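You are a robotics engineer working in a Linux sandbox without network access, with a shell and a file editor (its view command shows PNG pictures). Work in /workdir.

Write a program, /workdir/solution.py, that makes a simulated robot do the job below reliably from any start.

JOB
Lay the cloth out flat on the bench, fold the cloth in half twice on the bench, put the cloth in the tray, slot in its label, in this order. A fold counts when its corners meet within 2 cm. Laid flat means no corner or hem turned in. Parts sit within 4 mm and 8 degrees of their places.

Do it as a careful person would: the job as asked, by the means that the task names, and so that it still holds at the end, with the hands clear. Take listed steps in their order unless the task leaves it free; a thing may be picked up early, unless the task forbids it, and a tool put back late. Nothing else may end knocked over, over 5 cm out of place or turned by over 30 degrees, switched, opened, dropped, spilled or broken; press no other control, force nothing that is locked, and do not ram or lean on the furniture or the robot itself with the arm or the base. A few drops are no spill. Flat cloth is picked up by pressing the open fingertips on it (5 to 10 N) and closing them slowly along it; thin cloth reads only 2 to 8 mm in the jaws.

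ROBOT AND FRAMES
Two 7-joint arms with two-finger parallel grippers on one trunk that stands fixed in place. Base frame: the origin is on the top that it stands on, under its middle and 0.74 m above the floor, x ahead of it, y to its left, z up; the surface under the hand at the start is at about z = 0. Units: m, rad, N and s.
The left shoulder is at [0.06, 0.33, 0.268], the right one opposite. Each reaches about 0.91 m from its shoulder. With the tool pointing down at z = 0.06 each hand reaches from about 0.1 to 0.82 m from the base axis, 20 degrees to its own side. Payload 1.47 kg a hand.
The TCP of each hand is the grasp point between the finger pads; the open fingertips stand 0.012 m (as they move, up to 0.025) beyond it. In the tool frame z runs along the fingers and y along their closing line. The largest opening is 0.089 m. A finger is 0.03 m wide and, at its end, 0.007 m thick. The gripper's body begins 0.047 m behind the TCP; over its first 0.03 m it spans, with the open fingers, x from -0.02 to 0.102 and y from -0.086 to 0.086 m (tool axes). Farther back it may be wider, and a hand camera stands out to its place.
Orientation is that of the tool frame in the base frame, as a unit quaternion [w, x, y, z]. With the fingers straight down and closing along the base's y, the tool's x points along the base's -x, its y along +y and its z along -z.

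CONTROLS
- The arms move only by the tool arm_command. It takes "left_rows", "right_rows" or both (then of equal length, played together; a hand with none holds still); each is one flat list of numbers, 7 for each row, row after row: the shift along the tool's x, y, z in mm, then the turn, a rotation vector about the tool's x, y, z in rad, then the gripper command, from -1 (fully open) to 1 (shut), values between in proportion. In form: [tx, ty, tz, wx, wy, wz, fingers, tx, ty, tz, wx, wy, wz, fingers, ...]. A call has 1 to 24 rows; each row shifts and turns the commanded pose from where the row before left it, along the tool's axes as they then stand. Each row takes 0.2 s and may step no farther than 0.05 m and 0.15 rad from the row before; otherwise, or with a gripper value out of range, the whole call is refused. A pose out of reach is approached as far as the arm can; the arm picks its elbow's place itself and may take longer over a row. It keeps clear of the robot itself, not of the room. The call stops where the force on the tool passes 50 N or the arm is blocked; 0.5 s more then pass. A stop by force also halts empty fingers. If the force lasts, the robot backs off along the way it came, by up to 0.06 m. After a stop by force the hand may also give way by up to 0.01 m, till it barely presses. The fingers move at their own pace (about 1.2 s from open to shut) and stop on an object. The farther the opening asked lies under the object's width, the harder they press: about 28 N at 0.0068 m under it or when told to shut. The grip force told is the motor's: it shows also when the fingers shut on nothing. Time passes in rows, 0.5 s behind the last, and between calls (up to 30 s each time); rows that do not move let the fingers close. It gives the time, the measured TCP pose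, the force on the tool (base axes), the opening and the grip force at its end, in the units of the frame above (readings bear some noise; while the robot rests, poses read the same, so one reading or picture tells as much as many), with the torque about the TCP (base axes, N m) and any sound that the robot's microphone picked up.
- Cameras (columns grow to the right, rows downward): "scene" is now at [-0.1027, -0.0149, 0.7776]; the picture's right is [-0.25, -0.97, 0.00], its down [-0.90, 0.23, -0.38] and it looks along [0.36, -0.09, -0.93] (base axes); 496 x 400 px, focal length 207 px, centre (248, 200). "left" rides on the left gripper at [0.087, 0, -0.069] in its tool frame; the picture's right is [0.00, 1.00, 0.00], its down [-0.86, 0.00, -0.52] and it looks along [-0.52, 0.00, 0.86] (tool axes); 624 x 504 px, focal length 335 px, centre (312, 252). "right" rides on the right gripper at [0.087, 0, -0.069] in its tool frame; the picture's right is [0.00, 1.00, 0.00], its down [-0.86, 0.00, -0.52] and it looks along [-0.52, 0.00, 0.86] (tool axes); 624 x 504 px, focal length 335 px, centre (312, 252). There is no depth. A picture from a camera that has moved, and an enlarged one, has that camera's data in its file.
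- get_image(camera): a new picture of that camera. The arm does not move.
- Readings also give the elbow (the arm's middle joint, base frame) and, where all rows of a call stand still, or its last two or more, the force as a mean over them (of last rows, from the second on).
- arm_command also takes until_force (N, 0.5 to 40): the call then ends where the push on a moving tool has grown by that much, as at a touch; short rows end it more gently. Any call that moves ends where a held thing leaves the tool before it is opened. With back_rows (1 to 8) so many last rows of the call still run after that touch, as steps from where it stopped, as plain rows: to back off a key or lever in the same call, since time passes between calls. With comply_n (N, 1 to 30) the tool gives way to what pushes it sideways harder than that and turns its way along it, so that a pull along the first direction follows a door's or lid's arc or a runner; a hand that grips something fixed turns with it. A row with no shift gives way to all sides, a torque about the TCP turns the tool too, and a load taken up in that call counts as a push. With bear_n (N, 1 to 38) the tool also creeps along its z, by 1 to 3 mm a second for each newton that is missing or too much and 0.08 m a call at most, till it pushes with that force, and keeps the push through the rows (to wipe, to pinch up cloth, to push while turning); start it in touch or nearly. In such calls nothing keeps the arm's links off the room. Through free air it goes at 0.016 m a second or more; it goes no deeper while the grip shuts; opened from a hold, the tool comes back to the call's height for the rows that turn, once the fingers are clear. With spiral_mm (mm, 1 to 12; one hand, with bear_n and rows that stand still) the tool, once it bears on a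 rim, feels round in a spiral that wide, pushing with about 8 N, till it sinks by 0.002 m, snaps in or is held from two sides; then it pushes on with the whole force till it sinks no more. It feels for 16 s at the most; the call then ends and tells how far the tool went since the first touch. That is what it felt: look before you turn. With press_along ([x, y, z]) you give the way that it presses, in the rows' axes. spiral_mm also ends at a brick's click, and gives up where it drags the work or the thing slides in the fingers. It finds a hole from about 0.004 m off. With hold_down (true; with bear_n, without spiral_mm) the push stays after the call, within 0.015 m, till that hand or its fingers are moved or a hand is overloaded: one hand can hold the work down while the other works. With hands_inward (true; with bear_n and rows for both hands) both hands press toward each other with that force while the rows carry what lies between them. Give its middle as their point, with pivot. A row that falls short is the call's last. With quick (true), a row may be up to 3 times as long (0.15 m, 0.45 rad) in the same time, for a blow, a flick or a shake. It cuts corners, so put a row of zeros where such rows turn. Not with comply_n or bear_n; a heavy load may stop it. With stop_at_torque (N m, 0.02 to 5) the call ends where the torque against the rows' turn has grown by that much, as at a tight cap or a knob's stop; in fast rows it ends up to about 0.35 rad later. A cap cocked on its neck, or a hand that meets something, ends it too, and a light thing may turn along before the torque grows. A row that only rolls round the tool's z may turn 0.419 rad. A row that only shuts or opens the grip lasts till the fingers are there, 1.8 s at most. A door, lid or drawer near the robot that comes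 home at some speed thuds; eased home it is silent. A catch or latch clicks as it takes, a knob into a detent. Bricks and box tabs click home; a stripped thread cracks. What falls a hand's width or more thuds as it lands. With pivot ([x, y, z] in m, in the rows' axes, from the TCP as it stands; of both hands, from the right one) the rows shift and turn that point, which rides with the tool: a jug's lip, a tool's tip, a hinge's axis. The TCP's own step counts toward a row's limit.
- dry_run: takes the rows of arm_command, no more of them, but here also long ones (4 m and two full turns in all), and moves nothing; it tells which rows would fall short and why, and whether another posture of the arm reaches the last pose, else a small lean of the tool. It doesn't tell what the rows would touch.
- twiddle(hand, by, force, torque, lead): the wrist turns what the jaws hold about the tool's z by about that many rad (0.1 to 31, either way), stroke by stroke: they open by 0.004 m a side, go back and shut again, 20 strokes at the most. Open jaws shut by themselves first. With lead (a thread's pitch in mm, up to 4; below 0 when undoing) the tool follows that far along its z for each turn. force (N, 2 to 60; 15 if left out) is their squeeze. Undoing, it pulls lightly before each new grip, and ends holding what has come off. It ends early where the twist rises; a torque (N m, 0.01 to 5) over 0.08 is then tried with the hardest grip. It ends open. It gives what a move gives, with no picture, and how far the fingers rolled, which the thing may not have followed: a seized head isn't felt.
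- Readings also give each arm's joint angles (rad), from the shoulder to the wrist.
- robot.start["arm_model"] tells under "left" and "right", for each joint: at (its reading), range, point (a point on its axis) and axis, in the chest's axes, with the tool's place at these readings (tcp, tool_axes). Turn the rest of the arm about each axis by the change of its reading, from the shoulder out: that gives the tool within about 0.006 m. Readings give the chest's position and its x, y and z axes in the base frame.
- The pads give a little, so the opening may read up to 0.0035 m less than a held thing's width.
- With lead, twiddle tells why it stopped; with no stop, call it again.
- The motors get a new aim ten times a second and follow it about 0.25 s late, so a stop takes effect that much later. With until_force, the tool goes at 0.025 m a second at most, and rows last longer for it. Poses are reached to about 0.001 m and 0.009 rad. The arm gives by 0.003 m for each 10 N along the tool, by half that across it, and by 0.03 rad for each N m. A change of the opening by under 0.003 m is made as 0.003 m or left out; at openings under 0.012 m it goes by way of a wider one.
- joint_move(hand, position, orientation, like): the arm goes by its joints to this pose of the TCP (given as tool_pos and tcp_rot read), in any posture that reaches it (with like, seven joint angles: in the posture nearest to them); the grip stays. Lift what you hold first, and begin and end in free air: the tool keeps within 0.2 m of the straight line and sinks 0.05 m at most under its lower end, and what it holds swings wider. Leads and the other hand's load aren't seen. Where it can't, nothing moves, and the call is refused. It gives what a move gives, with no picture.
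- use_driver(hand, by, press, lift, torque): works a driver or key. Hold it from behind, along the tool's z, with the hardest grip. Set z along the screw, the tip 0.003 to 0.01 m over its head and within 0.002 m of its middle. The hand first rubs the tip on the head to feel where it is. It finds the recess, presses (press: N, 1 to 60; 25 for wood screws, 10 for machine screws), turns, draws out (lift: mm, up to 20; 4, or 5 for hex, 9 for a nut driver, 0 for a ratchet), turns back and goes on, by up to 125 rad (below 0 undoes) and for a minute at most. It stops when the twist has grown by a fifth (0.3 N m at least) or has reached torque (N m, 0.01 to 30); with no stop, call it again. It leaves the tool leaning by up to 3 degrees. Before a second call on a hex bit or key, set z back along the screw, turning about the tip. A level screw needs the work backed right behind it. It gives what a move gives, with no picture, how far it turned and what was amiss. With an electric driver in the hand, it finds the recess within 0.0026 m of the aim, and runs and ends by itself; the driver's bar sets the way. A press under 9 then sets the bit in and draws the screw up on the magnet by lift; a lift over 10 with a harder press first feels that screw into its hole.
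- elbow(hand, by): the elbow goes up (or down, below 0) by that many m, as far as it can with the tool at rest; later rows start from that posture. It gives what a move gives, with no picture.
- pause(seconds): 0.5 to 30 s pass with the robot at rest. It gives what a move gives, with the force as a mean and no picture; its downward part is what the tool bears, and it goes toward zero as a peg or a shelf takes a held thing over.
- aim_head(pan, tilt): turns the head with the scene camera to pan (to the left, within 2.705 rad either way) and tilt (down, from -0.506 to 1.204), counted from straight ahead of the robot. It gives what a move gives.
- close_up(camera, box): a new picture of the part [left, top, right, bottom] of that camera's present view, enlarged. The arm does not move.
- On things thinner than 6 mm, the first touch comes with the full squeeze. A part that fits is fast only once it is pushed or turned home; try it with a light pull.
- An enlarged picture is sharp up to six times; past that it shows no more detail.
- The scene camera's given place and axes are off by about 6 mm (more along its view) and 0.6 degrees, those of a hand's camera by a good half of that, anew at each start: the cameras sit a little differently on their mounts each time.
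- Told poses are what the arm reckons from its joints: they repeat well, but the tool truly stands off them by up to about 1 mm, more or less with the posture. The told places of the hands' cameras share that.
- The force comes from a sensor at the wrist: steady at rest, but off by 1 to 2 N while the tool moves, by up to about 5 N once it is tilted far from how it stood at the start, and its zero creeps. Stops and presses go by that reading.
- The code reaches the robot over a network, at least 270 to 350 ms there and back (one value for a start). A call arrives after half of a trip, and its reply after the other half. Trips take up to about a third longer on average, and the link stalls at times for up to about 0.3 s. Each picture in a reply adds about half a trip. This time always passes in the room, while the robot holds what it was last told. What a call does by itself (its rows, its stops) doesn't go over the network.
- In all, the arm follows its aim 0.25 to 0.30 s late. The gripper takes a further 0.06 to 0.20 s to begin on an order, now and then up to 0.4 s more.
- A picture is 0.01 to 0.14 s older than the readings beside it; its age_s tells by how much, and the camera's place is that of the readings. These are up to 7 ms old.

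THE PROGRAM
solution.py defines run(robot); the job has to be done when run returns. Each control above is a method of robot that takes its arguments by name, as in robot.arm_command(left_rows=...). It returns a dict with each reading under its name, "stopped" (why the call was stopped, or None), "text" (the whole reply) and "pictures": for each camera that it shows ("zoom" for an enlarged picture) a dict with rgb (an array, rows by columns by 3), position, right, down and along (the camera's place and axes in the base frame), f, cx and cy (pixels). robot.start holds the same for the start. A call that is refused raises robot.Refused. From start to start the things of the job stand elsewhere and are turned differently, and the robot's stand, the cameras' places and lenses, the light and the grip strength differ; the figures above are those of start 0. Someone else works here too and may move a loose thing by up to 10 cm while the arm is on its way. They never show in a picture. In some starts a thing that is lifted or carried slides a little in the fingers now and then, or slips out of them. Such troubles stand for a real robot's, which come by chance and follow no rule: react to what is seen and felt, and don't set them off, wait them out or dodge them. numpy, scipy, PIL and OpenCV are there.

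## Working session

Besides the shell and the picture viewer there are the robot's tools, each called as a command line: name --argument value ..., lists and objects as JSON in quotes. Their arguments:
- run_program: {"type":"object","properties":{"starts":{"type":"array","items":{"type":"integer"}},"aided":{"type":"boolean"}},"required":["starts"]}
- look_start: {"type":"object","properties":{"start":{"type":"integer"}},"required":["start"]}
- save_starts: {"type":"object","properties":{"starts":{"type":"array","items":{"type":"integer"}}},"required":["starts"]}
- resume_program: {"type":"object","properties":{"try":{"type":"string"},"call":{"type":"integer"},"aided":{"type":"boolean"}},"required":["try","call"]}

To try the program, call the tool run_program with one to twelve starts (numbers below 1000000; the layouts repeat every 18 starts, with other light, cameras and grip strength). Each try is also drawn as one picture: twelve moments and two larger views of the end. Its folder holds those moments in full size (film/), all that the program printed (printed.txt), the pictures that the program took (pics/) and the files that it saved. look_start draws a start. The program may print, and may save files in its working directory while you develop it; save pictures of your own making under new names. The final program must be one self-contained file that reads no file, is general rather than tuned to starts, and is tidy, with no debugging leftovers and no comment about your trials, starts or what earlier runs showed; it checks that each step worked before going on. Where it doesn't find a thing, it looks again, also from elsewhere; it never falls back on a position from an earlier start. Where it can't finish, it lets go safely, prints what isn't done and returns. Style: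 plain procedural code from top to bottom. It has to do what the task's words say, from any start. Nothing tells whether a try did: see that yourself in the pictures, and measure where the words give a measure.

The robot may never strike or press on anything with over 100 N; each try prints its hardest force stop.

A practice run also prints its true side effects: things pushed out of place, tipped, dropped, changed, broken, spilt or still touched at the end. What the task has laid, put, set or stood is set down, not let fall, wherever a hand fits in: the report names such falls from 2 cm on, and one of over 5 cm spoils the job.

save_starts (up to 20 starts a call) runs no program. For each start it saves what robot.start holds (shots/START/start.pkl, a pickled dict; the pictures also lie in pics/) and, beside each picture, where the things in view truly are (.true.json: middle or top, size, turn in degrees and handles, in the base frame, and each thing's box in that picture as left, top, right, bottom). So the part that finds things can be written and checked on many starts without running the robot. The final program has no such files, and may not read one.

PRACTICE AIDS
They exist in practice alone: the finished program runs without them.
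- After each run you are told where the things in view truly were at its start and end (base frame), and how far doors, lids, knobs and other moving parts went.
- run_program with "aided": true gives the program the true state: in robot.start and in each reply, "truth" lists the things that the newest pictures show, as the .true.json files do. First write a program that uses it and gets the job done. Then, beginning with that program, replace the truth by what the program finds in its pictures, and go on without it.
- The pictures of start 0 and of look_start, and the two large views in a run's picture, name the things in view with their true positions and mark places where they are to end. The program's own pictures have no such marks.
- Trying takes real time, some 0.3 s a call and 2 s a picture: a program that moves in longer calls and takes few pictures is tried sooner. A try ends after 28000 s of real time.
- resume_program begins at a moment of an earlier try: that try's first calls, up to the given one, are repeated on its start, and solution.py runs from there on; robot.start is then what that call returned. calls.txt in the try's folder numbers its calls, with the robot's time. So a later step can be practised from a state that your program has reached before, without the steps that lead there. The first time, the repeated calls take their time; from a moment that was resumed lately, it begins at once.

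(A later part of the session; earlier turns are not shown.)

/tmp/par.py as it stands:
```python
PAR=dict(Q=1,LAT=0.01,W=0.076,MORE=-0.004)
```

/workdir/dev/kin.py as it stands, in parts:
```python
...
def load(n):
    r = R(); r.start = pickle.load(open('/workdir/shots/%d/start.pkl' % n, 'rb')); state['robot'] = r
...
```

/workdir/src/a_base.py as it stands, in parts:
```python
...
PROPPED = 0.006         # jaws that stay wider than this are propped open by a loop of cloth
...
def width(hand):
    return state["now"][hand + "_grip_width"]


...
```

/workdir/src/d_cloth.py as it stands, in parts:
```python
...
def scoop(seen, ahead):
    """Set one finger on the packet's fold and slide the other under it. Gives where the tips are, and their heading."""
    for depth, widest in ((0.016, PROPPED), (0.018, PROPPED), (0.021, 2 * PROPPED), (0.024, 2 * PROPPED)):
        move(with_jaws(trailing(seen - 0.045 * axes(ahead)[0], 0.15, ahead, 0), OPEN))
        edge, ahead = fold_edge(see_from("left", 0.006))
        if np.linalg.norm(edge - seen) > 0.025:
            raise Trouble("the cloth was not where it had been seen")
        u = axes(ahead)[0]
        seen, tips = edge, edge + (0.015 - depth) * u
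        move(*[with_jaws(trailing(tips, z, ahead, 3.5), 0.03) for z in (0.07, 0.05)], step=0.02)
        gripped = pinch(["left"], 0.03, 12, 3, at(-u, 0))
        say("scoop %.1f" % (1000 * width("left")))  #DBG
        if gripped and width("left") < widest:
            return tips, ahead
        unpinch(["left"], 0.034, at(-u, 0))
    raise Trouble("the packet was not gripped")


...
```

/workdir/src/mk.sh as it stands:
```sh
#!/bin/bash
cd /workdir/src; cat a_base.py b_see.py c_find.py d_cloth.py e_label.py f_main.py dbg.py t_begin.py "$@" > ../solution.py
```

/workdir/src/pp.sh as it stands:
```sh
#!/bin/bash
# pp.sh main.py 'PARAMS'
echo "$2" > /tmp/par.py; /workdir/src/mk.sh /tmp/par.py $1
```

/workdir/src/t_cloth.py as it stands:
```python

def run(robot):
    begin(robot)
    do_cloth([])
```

View /tmp/m.png

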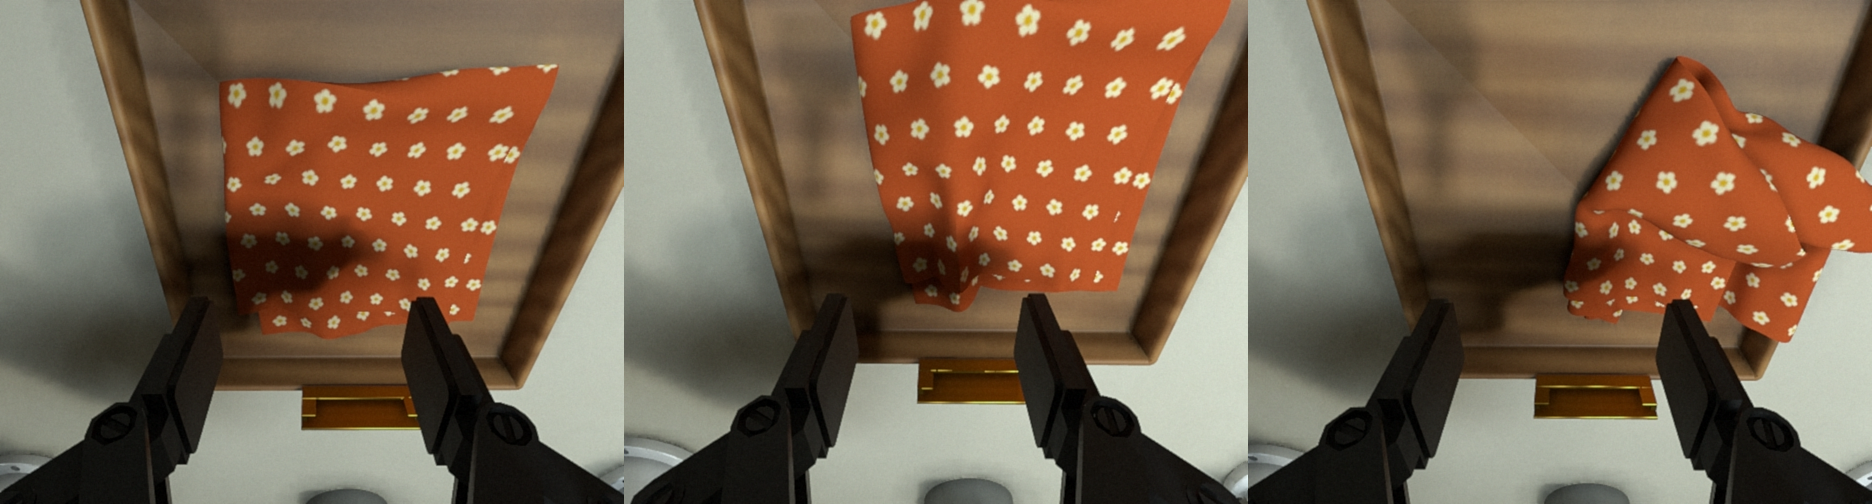

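```bash
cd /workdir; for d in runs/1[6-9][0-9]_*; do if grep -q "^in tray" $d/printed.txt 2>/dev/null && grep -q "^packet" $d/printed.txt; then echo "$(basename $d) $(grep '^ridge' $d/printed.txt | tail -1 | cut -c7-30) | $(grep '^packet' $d/printed.txt | tail -1 | sed 's/.*| //') | $(grep '^scoop' $d/printed.txt | tr '\n' ' ') | $(grep '^in tray' $d/printed.txt | tail -1| sed 's/.*| //')"; fi; done; python3 - <<'E'
import json,glob
t=json.load(open(glob.glob('/workdir/shots/0/pics/*scene.true.json')[0]))
for x in (t['things'] if isinstance(t,dict) else t): print({k:v for k,v in x.items() if k not in('box','own_corners')})
E
sed -n 1,60p src/t_c7.py | cut -c1-200; head -30 src/t_c3.py | cut -c1-200
```

```text
164_start43 [[4, 3]] | packet   along [9, -2, -11, 5] lat [6, -3, -1, -2] z [-1, 1, 1, -1] rot 5 max 21 top 23 | scoop 2.0 along [8, 1, -12, 3] lat [5, -3, 0, -2] z [-1, 1, 2, -1] rot 3 max 21 top 24  | in tray  along [7, 8, -16, 2] lat [3, 3, -2, -4] z [-2, 1, 1, -2] rot -1 max 25 top 39
164_start46 [[4, 3]] | packet   along [3, -3, -3, 3] lat [3, -9, 2, 4] z [-1, 2, 1, -1] rot 7 max 15 top 27 | scoop 2.1 along [2, -1, -4, 3] lat [3, -8, 2, 3] z [-1, 2, 1, -1] rot 6 max 12 top 31  | in tray  along [1, 3, -6, 3] lat [0, -3, 2, 0] z [-1, 2, 1, -1] rot 0 max 11 top 39
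164_start47 [[3, 3]] | packet   along [5, 0, -7, 2] lat [4, -8, 1, 3] z [-1, 2, -1, -1] rot 7 max 13 top 26 | scoop 3.2 along [6, -1, -6, 2] lat [3, -8, 2, 3] z [-1, 2, -1, -1] rot 6 max 14 top 41  | in tray  along [6, -5, -3, 3] lat [2, -7, 2, 2] z [-2, -1, 3, 1] rot 4 max 13 top 43
164_start49 [[3, 3]] | packet   along [1, 6, -4, -4] lat [0, -2, 8, -6] z [-1, 2, 0, -1] rot -7 max 14 top 21 | scoop 3.7 along [0, 7, -3, -5] lat [-1, -1, 9, -7] z [-1, 2, 0, -1] rot -8 max 16 top 22  | in tray  along [1, 9, -8, -2] lat [1, 0, 6, -7] z [-1, 2, 0, -1] rot -6 max 18 top 34
169_start101  | packet   along [9, -1, -14, 6] lat [8, -5, -6, 3] z [-1, 1, 1, -1] rot 11 max 28 top 25 | scoop 2.4 along [5, 0, -8, 2] lat [19, -8, -24, 13] z [-14, 11, 15, -13] rot 33 max 54 top 30  | in tray  along [-17, 21, 10, -13] lat [6, 2, -9, 1] z [-3, 1, 2, 0] rot 7 max 38 top 39
170_start46  | packet   along [3, -2, -3, 3] lat [3, -9, 2, 4] z [-1, 2, 1, -1] rot 7 max 15 top 27 | scoop 5.9 along [1, 1, -2, 0] lat [11, -12, -3, 4] z [-10, 8, 12, -10] rot 15 max 29 top 26  | in tray  along [-5, -3, -5, 14] lat [-17, 6, 15, -5] z [0, 1, 0, 0] rot -22 max 32 top 51
171_start101 [[4, 4]] | packet   along [5, -1, -6, 2] lat [5, -5, 4, -3] z [-1, 3, -1, -1] rot 1 max 12 top 23 | scoop 2.4 along [4, 0, -5, 1] lat [5, -5, 4, -3] z [-1, 2, 0, -1] rot 1 max 10 top 22  | in tray  along [2, -3, -2, 2] lat [3, -5, 6, -4] z [-1, 2, 0, 0] rot -0 max 11 top 37
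171_start102 [[4, 10], [4, 7], [4, 5] | packet   along [6, -4, -6, 4] lat [7, -10, 3, 0] z [-2, 1, 1, -2] rot 7 max 20 top 22 | scoop 3.2 along [3, 4, -7, 1] lat [7, -11, 3, 1] z [-2, 1, 1, -2] rot 8 max 19 top 26  | in tray  along [3, 8, -9, -2] lat [10, -11, 1, 0] z [-1, 2, 1, -1] rot 10 max 22 top 39
171_start104 [[4, 3]] | packet   along [4, 1, -8, 3] lat [3, -4, 2, -1] z [-2, 1, 1, -2] rot 2 max 13 top 23 | scoop 2.7 along [1, 8, -9, 0] lat [3, -3, 2, -1] z [-2, 1, 2, -2] rot 1 max 18 top 29  | in tray  along [-3, 12, -7, -3] lat [2, -1, 2, -3] z [-2, 1, 2, -1] rot -1 max 19 top 40
171_start43 [[4, 3]] | packet   along [3, 2, -5, 0] lat [4, -6, 4, -2] z [-2, 1, 1, -2] rot 2 max 11 top 23 | scoop 3.2 along [3, 2, -5, 0] lat [4, -6, 4, -3] z [-2, 1, 1, -2] rot 2 max 12 top 27  | in tray  along [5, 6, -9, -2] lat [5, -10, 5, 0] z [-1, 2, 1, -1] rot 5 max 21 top 38
175_start102 [[4, 4]] | packet   along [-5, 5, -2, 2] lat [-4, 5, 3, -4] z [0, 0, 0, 0] rot -8 max 14 top 25 | scoop 2.0 along [-2, 4, -3, 1] lat [-3, 4, 2, -3] z [2, -1, -1, 1] rot -6 max 10 top 28  | in tray  along [8, 3, -8, -4] lat [-9, 7, 2, 0] z [1, -2, -1, 1] rot -9 max 19 top 38
175_start104 [[4, 8], [4, 8], [4, 3]] | packet   along [-1, 8, -8, 0] lat [-1, 1, -2, 1] z [1, -1, -1, 0] rot 0 max 16 top 20 | scoop 2.0 along [3, 7, -8, -2] lat [-1, 1, -1, 1] z [1, -1, -1, 1] rot 0 max 16 top 24  | in tray  along [12, 8, -12, -7] lat [-9, 2, 3, 5] z [1, -1, -1, 2] rot -4 max 27 top 34
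175_start43 [[3, 10], [3, 3]] | packet   along [-4, 11, -5, -2] lat [-1, -2, -2, 5] z [1, -1, -1, 0] rot 4 max 16 top 35 | scoop 2.0 along [-2, 10, -5, -3] lat [0, -3, -3, 5] z [0, 0, 0, 0] rot 5 max 16 top 23  | in tray  along [10, 9, -12, -7] lat [-11, -2, 2, 10] z [1, -1, -1, 1] rot -1 max 28 top 38
180_start101 [[4, 4]] | packet   along [11, -2, -17, 9] lat [12, -3, -8, -2] z [-1, 0, 1, 0] rot 10 max 35 top 16 | scoop 2.1 along [10, 0, -18, 8] lat [12, -3, -7, -2] z [-1, 1, 1, -1] rot 10 max 35 top 18  | in tray  along [8, 6, -22, 7] lat [12, 1, -11, -3] z [-1, 2, 1, -1] rot 9 max 38 top 42
180_start102 [[4, 3]] | packet   along [4, 0, -6, 3] lat [4, -1, 5, -8] z [-1, 1, 0, 0] rot -4 max 15 top 19 | scoop 6.1 along [3, 1, -7, 2] lat [4, -1, 4, -8] z [-1, 1, 0, 0] rot -4 max 15 top 22  | in tray  along [-5, 9, -4, -1] lat [3, 3, 1, -8] z [-2, 1, 1, -1] rot -4 max 15 top 41
180_start43 [[3, 3]] | packet   along [7, -2, -11, 6] lat [10, -5, -3, -3] z [-1, 1, 0, -1] rot 8 max 22 top 17 | scoop 3.2 along [7, 0, -12, 5] lat [9, -5, -2, -3] z [-1, 2, 1, -1] rot 6 max 21 top 39  | in tray  along [1, 5, -8, 1] lat [9, -3, -2, -5] z [-2, 1, 1, -1] rot 5 max 15 top 37
180_start46 [[3, 3]] | packet   along [8, -2, -13, 8] lat [5, -4, 0, -2] z [-1, 2, -1, 0] rot 3 max 21 top 18 | scoop 2.1 along [7, -1, -14, 7] lat [5, -2, 1, -3] z [-1, 2, -1, 0] rot 2 max 22 top 19  | in tray  along [5, 5, -16, 7] lat [4, 1, -1, -3] z [-1, 2, -1, 0] rot 0 max 23 top 39
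181_start101 [[4, 4]] | packet   along [6, -3, -6, 4] lat [7, -9, 1, 2] z [-1, 2, 1, -1] rot 9 max 19 top 28 | scoop 6.3 along [6, -3, -6, 3] lat [7, -10, 1, 2] z [-1, 2, 1, -1] rot 9 max 19 top 37  | in tray  along [3, 0, -5, 2] lat [6, -10, 3, 2] z [-1, 2, 1, -1] rot 7 max 17 top 44
181_start102 [[10, 4], [10, 4], [3, 4 | packet   along [6, -2, -8, 4] lat [9, -9, -2, 1] z [-1, 1, 0, -1] rot 11 max 20 top 29 | scoop 4.3 along [6, -2, -8, 3] lat [9, -9, -2, 1] z [-1, 2, 1, -1] rot 10 max 20 top 30  | in tray  along [2, 6, -8, 1] lat [6, -3, -2, -2] z [-2, 1, 1, -2] rot 5 max 14 top 43
181_start46 [[4, 5]] | packet   along [6, -2, -7, 2] lat [2, -5, 6, -3] z [-1, 2, 1, -1] rot -1 max 14 top 23 | scoop 3.2 along [6, -1, -6, 1] lat [2, -5, 6, -4] z [-2, 1, 1, -2] rot -2 max 13 top 35  | in tray  along [1, 2, -3, 1] lat [-1, -4, 8, -4] z [-2, 1, 1, -1] rot -5 max 13 top 37
187_start43 [[4, 3]] | outer -13 inner -13 gap 5 rot 3 m 13 MAX 18 top 23 | scoop 2.8  | outer -2 inner -13 gap 6 rot 1 m 12 MAX 14 top 36
187_start44 [[10, 3], [10, 3], [3, 3 | outer -7 inner -10 gap 6 rot 16 m 17 MAX 26 top 28 | scoop 2.2  | outer -12 inner -7 gap 5 rot 12 m 19 MAX 24 top 43
187_start47 [[9, 4], [8, 4], [3, 4]] | outer -7 inner -8 gap 6 rot 12 m 17 MAX 22 top 29 | scoop 3.6  | outer -3 inner -6 gap 12 rot 9 m 18 MAX 18 top 43
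187_start48 [[4, 3]] | outer -8 inner -6 gap 3 rot 2 m 15 MAX 12 top 23 | scoop 2.0  | outer 4 inner -5 gap 8 rot -0 m 11 MAX 14 top 37
187_start49 [[3, 3]] | outer -8 inner -4 gap 3 rot -1 m 15 MAX 12 top 23 | scoop 4.4  | outer -11 inner -1 gap -0 rot 5 m 25 MAX 23 top 36
188_start50 [4, 4] 0 56 | outer -5 inner -7 gap 4 rot 13 m 17 MAX 22 top 26 | scoop 3.6  | outer -5 inner -6 gap 3 rot 6 m 12 MAX 13 top 42
189_start65 [4, 3] 0 60 | outer -8 inner -9 gap 7 rot 6 m 10 MAX 16 top 22 | scoop 3.6  | outer -12 inner -4 gap 5 rot 8 m 18 MAX 21 top 37
189_start66 [5, 3] 0 56 | outer -6 inner -7 gap 6 rot -2 m 11 MAX 13 top 22 | scoop 7.1  | outer 3 inner -5 gap 10 rot -4 m 8 MAX 14 top 36
189_start67 [4, 3] 0 56 | outer -4 inner -5 gap 4 rot -5 m 14 MAX 13 top 21 | scoop 4.1  | outer 1 inner -1 gap 1 rot -4 m 14 MAX 11 top 36
189_start68 [4, 3] 0 56 | outer -9 inner -6 gap 2 rot 2 m 18 MAX 15 top 23 | scoop 2.4  | outer 1 inner -6 gap 2 rot 0 m 18 MAX 14 top 38
193_start65 [4, 3] 0 56 | outer -2 inner -7 gap 5 rot 3 m 10 MAX 10 top 24 | scoop 8.0  | outer 21 inner -4 gap 11 rot 3 m 6 MAX 24 top 43
193_start70 [4, 3] 0 56 | outer -9 inner -7 gap 2 rot 4 m 16 MAX 15 top 23 | scoop 4.0  | outer -3 inner -5 gap 1 rot 3 m 20 MAX 15 top 38
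193_start71 [3, 4] 0 60 | outer -6 inner -5 gap 4 rot -4 m 15 MAX 12 top 22 | scoop 2.4  | outer 2 inner -6 gap 7 rot 0 m 15 MAX 14 top 37
193_start72 [3, 4] -1 58 | outer -9 inner -12 gap 4 rot 1 m 21 MAX 16 top 24 | scoop 3.2  | outer 1 inner -3 gap 2 rot -7 m 18 MAX 16 top 35
193_start73 [4, 5] 0 60 | outer -4 inner 6 gap 1 rot -10 m 21 MAX 21 top 23 | scoop 4.0  | outer 6 inner 2 gap 5 rot -3 m 25 MAX 23 top 38
195_start74 [5, 6] 0 67 | outer -3 inner -6 gap 2 rot -1 m 15 MAX 11 top 23 | scoop 2.7  | outer 11 inner -5 gap 8 rot 4 m 19 MAX 21 top 43
195_start76 [4, 5] 0 67 | outer -0 inner -13 gap -0 rot -3 m 8 MAX 15 top 22 | scoop 5.4  | outer 2 inner -5 gap -1 rot 1 m 12 MAX 10 top 37
195_start77 [3, 4] 0 67 | outer 3 inner -4 gap 4 rot -2 m 10 MAX 9 top 22 | scoop 6.5 scoop 8.2 scoop 8.8  | outer 18 inner -4 gap 11 rot 2 m 10 MAX 22 top 37
195_start78 [3, 5] 0 67 | outer 2 inner -3 gap 6 rot 1 m 10 MAX 11 top 22 | scoop 2.8  | outer 21 inner -3 gap 21 rot -3 m 3 MAX 33 top 38
195_start93 [3, 3] 0 67 | outer -6 inner -5 gap 7 rot -12 m 24 MAX 25 top 24 | scoop 1.9  | outer 3 inner -4 gap 17 rot -13 m 18 MAX 27 top 33
{'name': 'cloth', 'centre': [0.198, -0.669, 0.006], 'corners': [[0.356, -0.597, 0.005], [0.068, -0.557, 0.001], [0.05, -0.694, 0.001], [0.308, -0.799, 0.003]], 'top_z': 0.03, 'lies_open': 0.6}
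{'name': 'bench', 'top': [0.225, -0.22, 0.0], 'size': [1.28, 0.81], 'yaw': 90.0}
{'name': 'tray', 'top': [0.38, 0.01, 0.014], 'size': [0.208, 0.208], 'yaw': 90.0}
{'name': 'label card', 'centre': [0.55, -0.03, 0.035], 'size': [0.082, 0.053, 0.002], 'yaw': 90.0, 'tilt': 90, 'foot_top_z': [0.009, 0.062]}
{'name': 'tray', 'centre': [0.38, 0.01, 0.037], 'size': [0.224, 0.225, 0.056], 'yaw': 90.0, 'tilt': 0, 'foot_top_z': [0.009, 0.065]}
{'name': 'fabric project board', 'centre': [0.42, 0.01, 0.012], 'size': [0.245, 0.33, 0.023], 'yaw': 90.0, 'tilt': 0, 'foot_top_z': [0.0, 0.023]}

def run(robot):
    resume(robot)
    H = T("H", "left")
    W0, F, DEPTH, tilt, SIDEWAYS = T("W0", 0.04), T("F", 12), T("DEPTH", 0.028), T("T0", 2), T("SV", 0.0)
    def trailing(point, z, way, tilt):
        return {H: (at(point, z), down(way - 90, 0, -tilt))}
    def fold_of(outline):
        quad = corners(outline, LANDING)
        ahead = heading(quad[1] - quad[0]) - 90
        u, v = axes(ahead)
        origin = (quad[0] + quad[1]) / 2 - 0.05 * u + SIDEWAYS * v
        return origin + (reach(outline, origin, u) + W0 / 2 - DEPTH + TIPS * np.sin(np.radians(tilt))) * u, ahead, u
    spot, ahead, u = fold_of(cloth_outline(snap("right"), 0.006)[0])
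    if H == "left": move({"right": overlook("right", work_place() - [0.0, 0.25], 0.30)})
    else: move({"left": (np.array([0.50, 0.14, 0.45]), pose("left")[1])})
    move(with_jaws(trailing(spot - 0.04 * u, 0.15, ahead, 0), OPEN))
    spot, ahead, u = fold_of(cloth_outline(snap(H), 0.006)[0])
    local("packet", u, H)
    move(with_jaws(trailing(spot, 0.07, ahead, tilt), W0), trailing(spot, 0.05, ahead, tilt), step=0.02)
    free = twist(H)
    touch(H, 0.0)
    un = []
    for k in range(T("TRIES", 4)):
        play({H: [(pose(H)[0], down(ahead - 90, 0, -tilt), W0)] * 3}, bear_n=F)
        un.append(round(float((twist(H) - free) / (F * (W0 + 0.007) / 2)), 2))
        if abs(un[-1] - 0.3) < 0.35 or k == T("TRIES", 4) - 1: break
        tilt -= 1.2 * np.sign(un[-1] - 0.3)
    here, turn = pose(H)
    play({H: [(here - at(u, 0) * (W0 - max(w, 0.008)) / 2, turn, w) for w in list(np.linspace(W0, 0.012, 5)) + [0, 0, 0]]}, bear_n=F)
    local("scoop %d" % mm(width(H)), u, H); dbg(un, tilt)
    tray, facing = state["tray"][:2], 90 + wrap(state["tray"][2], 90)
    u, v = axes(facing); tray = tray + SIDEWAYS * v
    tip = pose(H)[0][:2] - TIPS * np.sin(np.radians(tilt)) * axes(ahead)[0]; d = axes(ahead)[0]
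    def tips_at(back, z, t): return trailing(tip + (TIPS * np.sin(np.radians(t)) - back) * d, z, ahead, t)
    if T("RE", None):
        z, t, back, opening = T("RE", None)
        move(tips_at(T("B0", 0.013), z + 0.004, t), step=0.012)
        local("tilted", d, H)
        play({H: [(*pose(H), opening)] * 3})
        play(route([tips_at(T("B0", 0.013) + back, z + 0.004 - back * T("DOWN", 0.3), t)], 0.005))
        set_jaws([H], 0.0)
        local("closed %d" % mm(width(H)), d, H)
    else:
        move(tips_at(0, 0.05, tilt), step=0.015)
    for group in T("PATH", None):
        # points give the fingertips' place along the way, the TCP's height and the tilt
        move(*[trailing(tray + (f + TIPS * np.sin(np.radians(t))) * u, z, facing, t) for f, z, t in group], step=T("STEP", 0.012))
        local("%d" % mm(group[-1][0]), u, H)
    set_jaws([H], T("WO", 0.026))
    move({H: (pose(H)[0] + at(0.015 * u, 0.025), pose(H)[1])}, step=0.012)
    rise([H], 0.14, 0.012)
    move(with_jaws({H: overlook(H, tray, 0.25)}, OPEN))
    local("end", u, H)

def run(robot):
    resume(robot)
    H = "right"; move({"left": (np.array([0.45, 0.12, 0.5]), pose("left")[1])})
    W0, F, DEPTH, tilt = T("W0", 0.045), T("F", 10), T("DEPTH", 0.036), T("T0", 4)
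    def trailing(point, z, way, tilt):
        return {H: (at(point, z), down(way - 90, 0, -tilt))}
    outline = cloth_outline(snap("right"), 0.008)[0]
    quad = corners(outline, LANDING); u = unit(quad[1] - quad[2])
    ahead = heading(quad[0] - quad[2]); d = axes(ahead)[0]
    origin = quad.mean(0)
    spot = origin + (reach(outline, origin, d) + W0 / 2 - DEPTH + TIPS * np.sin(np.radians(tilt))) * d
    local("packet", u, H)
    move(with_jaws(trailing(spot, 0.08, ahead, tilt), W0), trailing(spot, 0.055, ahead, tilt), step=0.03)
    free = twist(H)
    touch(H, 0.0)
    un = []
    for k in range(T("TRIES", 3)):
        play({H: [(pose(H)[0], down(ahead - 90, 0, -tilt), W0)] * 3}, bear_n=F)
        un.append(round(float((twist(H) - free) / (F * (W0 + 0.007) / 2)), 2))
        if abs(un[-1] - 0.3) < 0.45 or k == T("TRIES", 3) - 1: break
        tilt -= 1.2 * np.sign(un[-1] - 0.3)
    here, turn = pose(H)
    play({H: [(here - at(d, 0) * (W0 - max(w, 0.008)) / 2, turn, w) for w in list(np.linspace(W0, 0.012, 5)) + [0, 0, 0]]}, bear_n=F)
    say("uneven", un, "tilt %.1f" % tilt)
    local("scoop %d" % mm(width(H)), u, H)
    tray = state["tray"][:2]
    T1, T2, Z = T("T1", 10), T("T2", 5), T("Z", 0.08)
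    move(trailing(spot, 0.05, ahead, tilt), trailing(tray + [0.03, -0.21], 0.06, 75, T1), trailing(tray + [-0.02, -0.15], Z, 90, T1), step=0.012)
    local("lifted", axes(135)[0], H)
```

```bash
cd /workdir/src; python3 - <<'E'
p='d_cloth.py'; s=open(p).read()
s=s.replace('''    for depth, widest in ((0.016, PROPPED), (0.018, PROPPED), (0.021, 2 * PROPPED), (0.024, 2 * PROPPED)):
''','''    for depth in (0.016, 0.02, 0.024):
''')
s=s.replace('''        if gripped and width("left") < widest:''','''        if gripped:''')
open(p,'w').write(s)
E
./pp.sh t_cloth.py 'import os; OP=(0.063,0.067)[os.urandom(1)[0]%2]; PAR=dict(F1V=0.001,GRIPS=((0,OP),(0,0.067),(0.001,0.06),(-0.001,0.067)))'; nproc
```

```text
2
```

run_program --starts '[79,80,81,82,83,84,85,111]' --aided true

```text
start 79: the program ran to its end; ended at 258 s after 102 calls; force stops 0; side effects: none; picture: runs/204_start79/film.png
truly, at the start (base frame, m): cloth middle [0.292, -0.7, 0.006], its own corners [[0.433, -0.796, 0.003], [0.425, -0.588, 0.005], [0.137, -0.628, 0.001], [0.156, -0.765, 0.001]], 59% lying open; bench top [0.225, -0.22, 0.0], turned 90.0 degrees; tray top [0.38, 0.01, 0.014], turned 90.0 degrees; label card middle [0.55, -0.03, 0.035], turned 90.0 degrees; tray middle [0.38, 0.01, 0.037], turned 90.0 degrees; fabric project board middle [0.42, 0.01, 0.012], turned 90.0 degrees
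truly, at the end (base frame, m): cloth middle [0.374, 0.019, 0.018], its own corners [[0.294, -0.043, 0.015], [0.309, -0.037, 0.018], [0.29, -0.048, 0.016], [0.299, -0.045, 0.015]], 27% lying open; bench top [0.225, -0.22, 0.0], turned 90.0 degrees; tray top [0.38, 0.01, 0.014], turned 90.0 degrees; label card middle [0.55, -0.03, 0.035], turned 90.0 degrees; tray middle [0.38, 0.01, 0.037], turned 90.0 degrees; fabric project board middle [0.42, 0.01, 0.012], turned 90.0 degrees
strip      top-bottom (ahead, left): right [6, -3] left [-14, 1] len [294, 290] top 14
ridge [4, 7] 0 63
ridge [4, 4] 0 67
packet   al [4, 1, -4, -1] lat [-1, -1, 9, -6] | outer -2 inner -4 gap 5 rot -7 m 15 MAX 15 top 21
scoop 2.6
in tray  al [0, 6, -5, -2] lat [4, -11, 8, -1] | outer 6 inner -3 gap 6 rot 3 m 24 MAX 22 top 39

start 80: the program crashed; ended at 357 s after 201 calls; force stops 0; side effects: none; picture: runs/204_start80/film.png
truly, at the start (base frame, m): cloth middle [0.24, -0.714, 0.006], its own corners [[0.379, -0.815, 0.003], [0.378, -0.607, 0.005], [0.088, -0.636, 0.001], [0.103, -0.774, 0.001]], 59% lying open; bench top [0.225, -0.22, 0.0], turned 90.0 degrees; tray top [0.38, 0.01, 0.014], turned 90.0 degrees; label card middle [0.55, -0.03, 0.035], turned 90.0 degrees; tray middle [0.38, 0.01, 0.037], turned 90.0 degrees; fabric project board middle [0.42, 0.01, 0.012], turned 90.0 degrees
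truly, at the end (base frame, m): cloth middle [0.394, -0.006, 0.019], its own corners [[0.34, -0.093, 0.016], [0.353, -0.06, 0.017], [0.352, -0.096, 0.042], [0.356, -0.095, 0.03]], 28% lying open; bench top [0.225, -0.22, 0.0], turned 90.0 degrees; tray top [0.38, 0.01, 0.014], turned 90.0 degrees; label card middle [0.55, -0.03, 0.035], turned 90.0 degrees; tray middle [0.38, 0.01, 0.037], turned 90.0 degrees; fabric project board middle [0.42, 0.01, 0.012], turned 90.0 degrees
strip      top-bottom (ahead, left): right [9, -5] left [-9, 0] len [294, 289] top 14
ridge [4, 4] 0 63
packet   al [5, 0, -5, 0] lat [1, -2, 7, -6] | outer -5 inner -5 gap 5 rot -5 m 15 MAX 14 top 21
scoop 1.5
Trying again: the left hand did not get there (stopped in row 5 (left hand): the held thing left the tool; the commanded pose is now the measured one).
packet   al [3, 4, -7, -1] lat [2, -2, 7, -6] | outer 1 inner -6 gap 8 rot -4 m 17 MAX 15 top 22
scoop 1.5
Trying again: the left hand did not get there (stopped in row 10 (left hand): the held thing left the tool; the commanded pose is now the measured one).
packet   al [-3, 21, -13, -5] lat [3, 1, 2, -6] | outer 24 inner -8 gap 19 rot -3 m 10 MAX 35 top 31
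scoop 0.9
Trying again: the left hand did not get there (stopped in row 4 (left hand): the held thing left the tool; the commanded pose is now the measured one).
packet   al [-3, 20, -12, -4] lat [3, 1, 2, -6] | outer 23 inner -8 gap 17 rot -3 m 10 MAX 32 top 30
scoop 1.2
in tray  al [-7, 26, -10, -9] lat [10, -3, -2, -6] | outer 33 inner -1 gap 19 rot 5 m 17 MAX 44 top 43
Trying again: the right hand did not get there (out of reach).
Trying again: the right hand did not get there (out of reach).
Trying again: it found no way there; nothing moved.
Trying again: it found no way there; nothing moved.
Trying again: it found no way there; nothing moved.
Trying again: it found no way there; nothing moved.
Trying again: it found no way there; nothing moved.
Trying again: it found no way there; nothing moved.
Trying again: it found no way there; nothing moved.
Trying again: it found no way there; nothing moved.
Traceback (most recent call last):
  File "solution.py", line 1271, in run
    do_cloth([])
    ~~~~~~~~^^^^
  File "solution.py", line 1095, in do_cloth
    raise Trouble("the cloth did not take the shape that it should")
<run_path>.Trouble: the cloth did not take the shape that it should

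start 81: the program ran to its end; ended at 254 s after 113 calls; force stops 0; side effects: none; picture: runs/204_start81/film.png
truly, at the start (base frame, m): cloth middle [0.208, -0.737, 0.006], its own corners [[0.337, -0.85, 0.003], [0.354, -0.642, 0.005], [0.063, -0.646, 0.001], [0.066, -0.785, 0.001]], 60% lying open; bench top [0.225, -0.22, 0.0], turned 90.0 degrees; tray top [0.38, 0.01, 0.014], turned 90.0 degrees; label card middle [0.55, -0.03, 0.035], turned 90.0 degrees; tray middle [0.38, 0.01, 0.037], turned 90.0 degrees; fabric project board middle [0.42, 0.01, 0.012], turned 90.0 degrees
truly, at the end (base frame, m): cloth middle [0.377, 0.008, 0.018], its own corners [[0.302, -0.053, 0.015], [0.317, -0.055, 0.018], [0.306, -0.076, 0.015], [0.315, -0.071, 0.015]], 28% lying open; bench top [0.225, -0.22, 0.0], turned 90.0 degrees; tray top [0.38, 0.01, 0.014], turned 90.0 degrees; label card middle [0.55, -0.03, 0.035], turned 90.0 degrees; tray middle [0.38, 0.01, 0.037], turned 90.0 degrees; fabric project board middle [0.42, 0.01, 0.012], turned 90.0 degrees
strip      top-bottom (ahead, left): right [7, -4] left [-10, 2] len [293, 288] top 15
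ridge [4, 7] 0 67
ridge [4, 7] 0 67
ridge [4, 4] 1 60
packet   al [3, 1, -4, 0] lat [-2, -2, 7, -3] | outer -2 inner -5 gap 4 rot -5 m 11 MAX 12 top 23
scoop 8.0
in tray  al [11, 9, -12, -7] lat [8, -7, 4, -5] | outer -2 inner -5 gap 19 rot 3 m 24 MAX 24 top 39

start 82: the program ran to its end; ended at 239 s after 97 calls; force stops 0; side effects: none; picture: runs/204_start82/film.png
truly, at the start (base frame, m): cloth middle [0.184, -0.716, 0.006], its own corners [[0.318, -0.822, 0.003], [0.325, -0.614, 0.005], [0.035, -0.633, 0.001], [0.044, -0.772, 0.001]], 60% lying open; bench top [0.225, -0.22, 0.0], turned 90.0 degrees; tray top [0.38, 0.01, 0.014], turned 90.0 degrees; label card middle [0.55, -0.03, 0.035], turned 90.0 degrees; tray middle [0.38, 0.01, 0.037], turned 90.0 degrees; fabric project board middle [0.42, 0.01, 0.012], turned 90.0 degrees
truly, at the end (base frame, m): cloth middle [0.38, 0.015, 0.017], its own corners [[0.311, -0.055, 0.015], [0.315, -0.056, 0.018], [0.3, -0.055, 0.016], [0.314, -0.058, 0.015]], 27% lying open; bench top [0.225, -0.22, 0.0], turned 90.0 degrees; tray top [0.38, 0.01, 0.014], turned 90.0 degrees; label card middle [0.55, -0.03, 0.035], turned 90.0 degrees; tray middle [0.38, 0.01, 0.037], turned 90.0 degrees; fabric project board middle [0.42, 0.01, 0.012], turned 90.0 degrees
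strip      top-bottom (ahead, left): right [6, 2] left [-13, 1] len [293, 294] top 15
ridge [4, 6] 0 63
ridge [4, 3] 0 67
packet   al [2, 0, -1, -2] lat [-3, -3, 11, -6] | outer -2 inner 1 gap 3 rot -9 m 17 MAX 17 top 21
scoop 3.5
in tray  al [1, 0, 1, -2] lat [-1, -5, 10, -4] | outer -1 inner 3 gap 1 rot -5 m 18 MAX 15 top 36

start 83: the program ran to its end; ended at 245 s after 113 calls; force stops 0; side effects: none; picture: runs/204_start83/film.png
truly, at the start (base frame, m): cloth middle [0.179, -0.651, 0.006], its own corners [[0.299, -0.772, 0.003], [0.332, -0.567, 0.005], [0.042, -0.549, 0.001], [0.033, -0.686, 0.001]], 60% lying open; bench top [0.225, -0.22, 0.0], turned 90.0 degrees; tray top [0.38, 0.01, 0.014], turned 90.0 degrees; label card middle [0.55, -0.03, 0.035], turned 90.0 degrees; tray middle [0.38, 0.01, 0.037], turned 90.0 degrees; fabric project board middle [0.42, 0.01, 0.012], turned 90.0 degrees
truly, at the end (base frame, m): cloth middle [0.376, 0.008, 0.018], its own corners [[0.304, -0.058, 0.015], [0.306, -0.053, 0.018], [0.301, -0.072, 0.016], [0.312, -0.065, 0.015]], 27% lying open; bench top [0.225, -0.22, 0.0], turned 90.0 degrees; tray top [0.38, 0.01, 0.014], turned 90.0 degrees; label card middle [0.55, -0.03, 0.035], turned 90.0 degrees; tray middle [0.38, 0.01, 0.037], turned 90.0 degrees; fabric project board middle [0.42, 0.01, 0.012], turned 90.0 degrees
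strip      top-bottom (ahead, left): right [5, 0] left [-12, -2] len [293, 295] top 14
ridge [3, 6] 0 67
ridge [9, 7] 0 67
ridge [4, 3] 1 60
packet   al [6, 1, -7, 0] lat [1, -4, 7, -5] | outer -5 inner -7 gap 7 rot -4 m 17 MAX 14 top 22
scoop 3.2
in tray  al [4, 9, -10, -3] lat [2, 0, 5, -6] | outer 5 inner -7 gap 13 rot -5 m 13 MAX 20 top 34

start 84: the program crashed; ended at 294 s after 165 calls; force stops 0; side effects: none; picture: runs/204_start84/film.png
truly, at the start (base frame, m): cloth middle [0.183, -0.711, 0.006], its own corners [[0.309, -0.827, 0.003], [0.331, -0.62, 0.005], [0.041, -0.617, 0.001], [0.04, -0.755, 0.001]], 60% lying open; bench top [0.225, -0.22, 0.0], turned 90.0 degrees; tray top [0.38, 0.01, 0.014], turned 90.0 degrees; label card middle [0.55, -0.03, 0.035], turned 90.0 degrees; tray middle [0.38, 0.01, 0.037], turned 90.0 degrees; fabric project board middle [0.42, 0.01, 0.012], turned 90.0 degrees
truly, at the end (base frame, m): cloth middle [0.368, -0.01, 0.018], its own corners [[0.289, -0.07, 0.015], [0.278, -0.029, 0.016], [0.276, -0.07, 0.016], [0.292, -0.074, 0.015]], 28% lying open; bench top [0.225, -0.22, 0.0], turned 90.0 degrees; tray top [0.38, 0.01, 0.014], turned 90.0 degrees; label card middle [0.55, -0.03, 0.035], turned 90.0 degrees; tray middle [0.38, 0.01, 0.037], turned 90.0 degrees; fabric project board middle [0.42, 0.01, 0.012], turned 90.0 degrees
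strip      top-bottom (ahead, left): right [9, -4] left [-10, 0] len [294, 290] top 15
ridge [3, 6] 0 67
ridge [4, 4] 0 67
packet   al [0, 5, -2, -3] lat [-5, 1, 10, -7] | outer 5 inner 1 gap 4 rot -11 m 11 MAX 17 top 20
scoop 6.5
in tray  al [-9, 32, -9, -13] lat [-5, 6, 8, -8] | outer 41 inner 4 gap 23 rot -13 m 5 MAX 47 top 39
Trying again: the right hand did not get there (out of reach).
Trying again: it found no way there; nothing moved.
Trying again: it found no way there; nothing moved.
Trying again: it found no way there; nothing moved.
Trying again: it found no way there; nothing moved.
Trying again: it found no way there; nothing moved.
Trying again: it found no way there; nothing moved.
Trying again: it found no way there; nothing moved.
Trying again: it found no way there; nothing moved.
Trying again: it found no way there; nothing moved.
Trying again: it found no way there; nothing moved.
Trying again: it found no way there; nothing moved.
Trying again: it found no way there; nothing moved.
Trying again: it found no way there; nothing moved.
Trying again: it found no way there; nothing moved.
Trying again: it found no way there; nothing moved.
Traceback (most recent call last):
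  File "solution.py", line 1271, in run
    do_cloth([])
    ~~~~~~~~^^^^
  File "solution.py", line 1095, in do_cloth
    raise Trouble("the cloth did not take the shape that it should")
<run_path>.Trouble: the cloth did not take the shape that it should

start 85: the program crashed; ended at 276 s after 155 calls; force stops 0; side effects: none; picture: runs/204_start85/film.png
truly, at the start (base frame, m): cloth middle [0.228, -0.731, 0.006], its own corners [[0.337, -0.863, 0.003], [0.387, -0.66, 0.005], [0.101, -0.62, 0.001], [0.08, -0.756, 0.001]], 60% lying open; bench top [0.225, -0.22, 0.0], turned 90.0 degrees; tray top [0.38, 0.01, 0.014], turned 90.0 degrees; label card middle [0.55, -0.03, 0.035], turned 90.0 degrees; fabric project board middle [0.42, 0.01, 0.012], turned 90.0 degrees; tray middle [0.38, 0.01, 0.037], turned 90.0 degrees
truly, at the end (base frame, m): cloth middle [0.387, -0.005, 0.018], its own corners [[0.326, -0.089, 0.015], [0.344, -0.059, 0.017], [0.337, -0.095, 0.03], [0.339, -0.096, 0.017]], 28% lying open; bench top [0.225, -0.22, 0.0], turned 90.0 degrees; tray top [0.38, 0.01, 0.014], turned 90.0 degrees; label card middle [0.55, -0.03, 0.035], turned 90.0 degrees; tray middle [0.38, 0.01, 0.037], turned 90.0 degrees; fabric project board middle [0.42, 0.01, 0.012], turned 90.0 degrees
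strip      top-bottom (ahead, left): right [8, -5] left [-10, 1] len [294, 288] top 14
ridge [4, 4] 0 67
packet   al [2, 0, -3, 0] lat [5, -5, 3, -3] | outer -2 inner -4 gap 3 rot 2 m 16 MAX 10 top 23
scoop 4.4
in tray  al [-4, 26, -10, -11] lat [11, -8, 0, -2] | outer 30 inner 1 gap 22 rot 8 m 20 MAX 39 top 43
Trying again: the right hand did not get there (out of reach).
Trying again: it found no way there; nothing moved.
Trying again: it found no way there; nothing moved.
Trying again: it found no way there; nothing moved.
Trying again: it found no way there; nothing moved.
Trying again: it found no way there; nothing moved.
Trying again: it found no way there; nothing moved.
Trying again: it found no way there; nothing moved.
Trying again: it found no way there; nothing moved.
Trying again: it found no way there; nothing moved.
Trying again: it found no way there; nothing moved.
Trying again: it found no way there; nothing moved.
Trying again: it found no way there; nothing moved.
Trying again: it found no way there; nothing moved.
Trying again: it found no way there; nothing moved.
Trying again: it found no way there; nothing moved.
Traceback (most recent call last):
  File "solution.py", line 1271, in run
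    do_cloth([])
    ~~~~~~~~^^^^
  File "solution.py", line 1095, in do_cloth
    raise Trouble("the cloth did not take the shape that it should")
<run_path>.Trouble: the cloth did not take the shape that it should

start 111: the program ran to its end; ended at 198 s after 85 calls; force stops 0; side effects: none; picture: runs/204_start111/film.png
truly, at the start (base frame, m): cloth middle [0.294, -0.287, 0.006], its own corners [[0.414, -0.409, 0.003], [0.447, -0.204, 0.005], [0.156, -0.186, 0.001], [0.148, -0.324, 0.001]], 60% lying open; bench top [0.225, 0.18, 0.0], turned 90.0 degrees; tray top [0.38, 0.41, 0.014], turned 90.0 degrees; label card middle [0.55, 0.37, 0.035], turned 90.0 degrees; tray middle [0.38, 0.41, 0.037], turned 90.0 degrees; fabric project board middle [0.42, 0.41, 0.012], turned 90.0 degrees
truly, at the end (base frame, m): cloth middle [0.388, 0.404, 0.019], its own corners [[0.328, 0.32, 0.015], [0.335, 0.344, 0.018], [0.33, 0.315, 0.018], [0.338, 0.316, 0.015]], 26% lying open; bench top [0.225, 0.18, 0.0], turned 90.0 degrees; tray top [0.38, 0.41, 0.014], turned 90.0 degrees; label card middle [0.55, 0.37, 0.035], turned 90.0 degrees; tray middle [0.38, 0.41, 0.037], turned 90.0 degrees; fabric project board middle [0.42, 0.41, 0.012], turned 90.0 degrees
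strip      top-bottom (ahead, left): right [4, 1] left [-10, 0] len [290, 291] top 14
ridge [4, 3] 0 67
packet   al [4, 2, -3, -3] lat [3, -6, 7, -3] | outer -1 inner 1 gap 6 rot -0 m 20 MAX 14 top 23
scoop 3.2
in tray  al [-4, 20, -9, -8] lat [5, -2, 3, -5] | outer 24 inner -1 gap 17 rot -0 m 15 MAX 29 top 41
```

```bash
cd /workdir; python3 - <<'E'
from PIL import Image
import glob
W=Image.new('RGB',(3*624,2*504))
for r,d in enumerate(('202_start78','203_start78')):
    L=sorted(glob.glob('runs/'+d+'/pics/*left.png')); print(L[-6:])
    for c,f in enumerate(L[-4:-1]): W.paste(Image.open(f).convert('RGB'),(624*c,504*r))
W.save('/tmp/m.png')
E
```

```text
['runs/202_start78/pics/096_left.png', 'runs/202_start78/pics/098_left.png', 'runs/202_start78/pics/106_left.png', 'runs/202_start78/pics/111_left.png', 'runs/202_start78/pics/114_left.png', 'runs/202_start78/pics/118_left.png']
['runs/203_start78/pics/096_left.png', 'runs/203_start78/pics/098_left.png', 'runs/203_start78/pics/104_left.png', 'runs/203_start78/pics/109_left.png', 'runs/203_start78/pics/111_left.png', 'runs/203_start78/pics/116_left.png']
```

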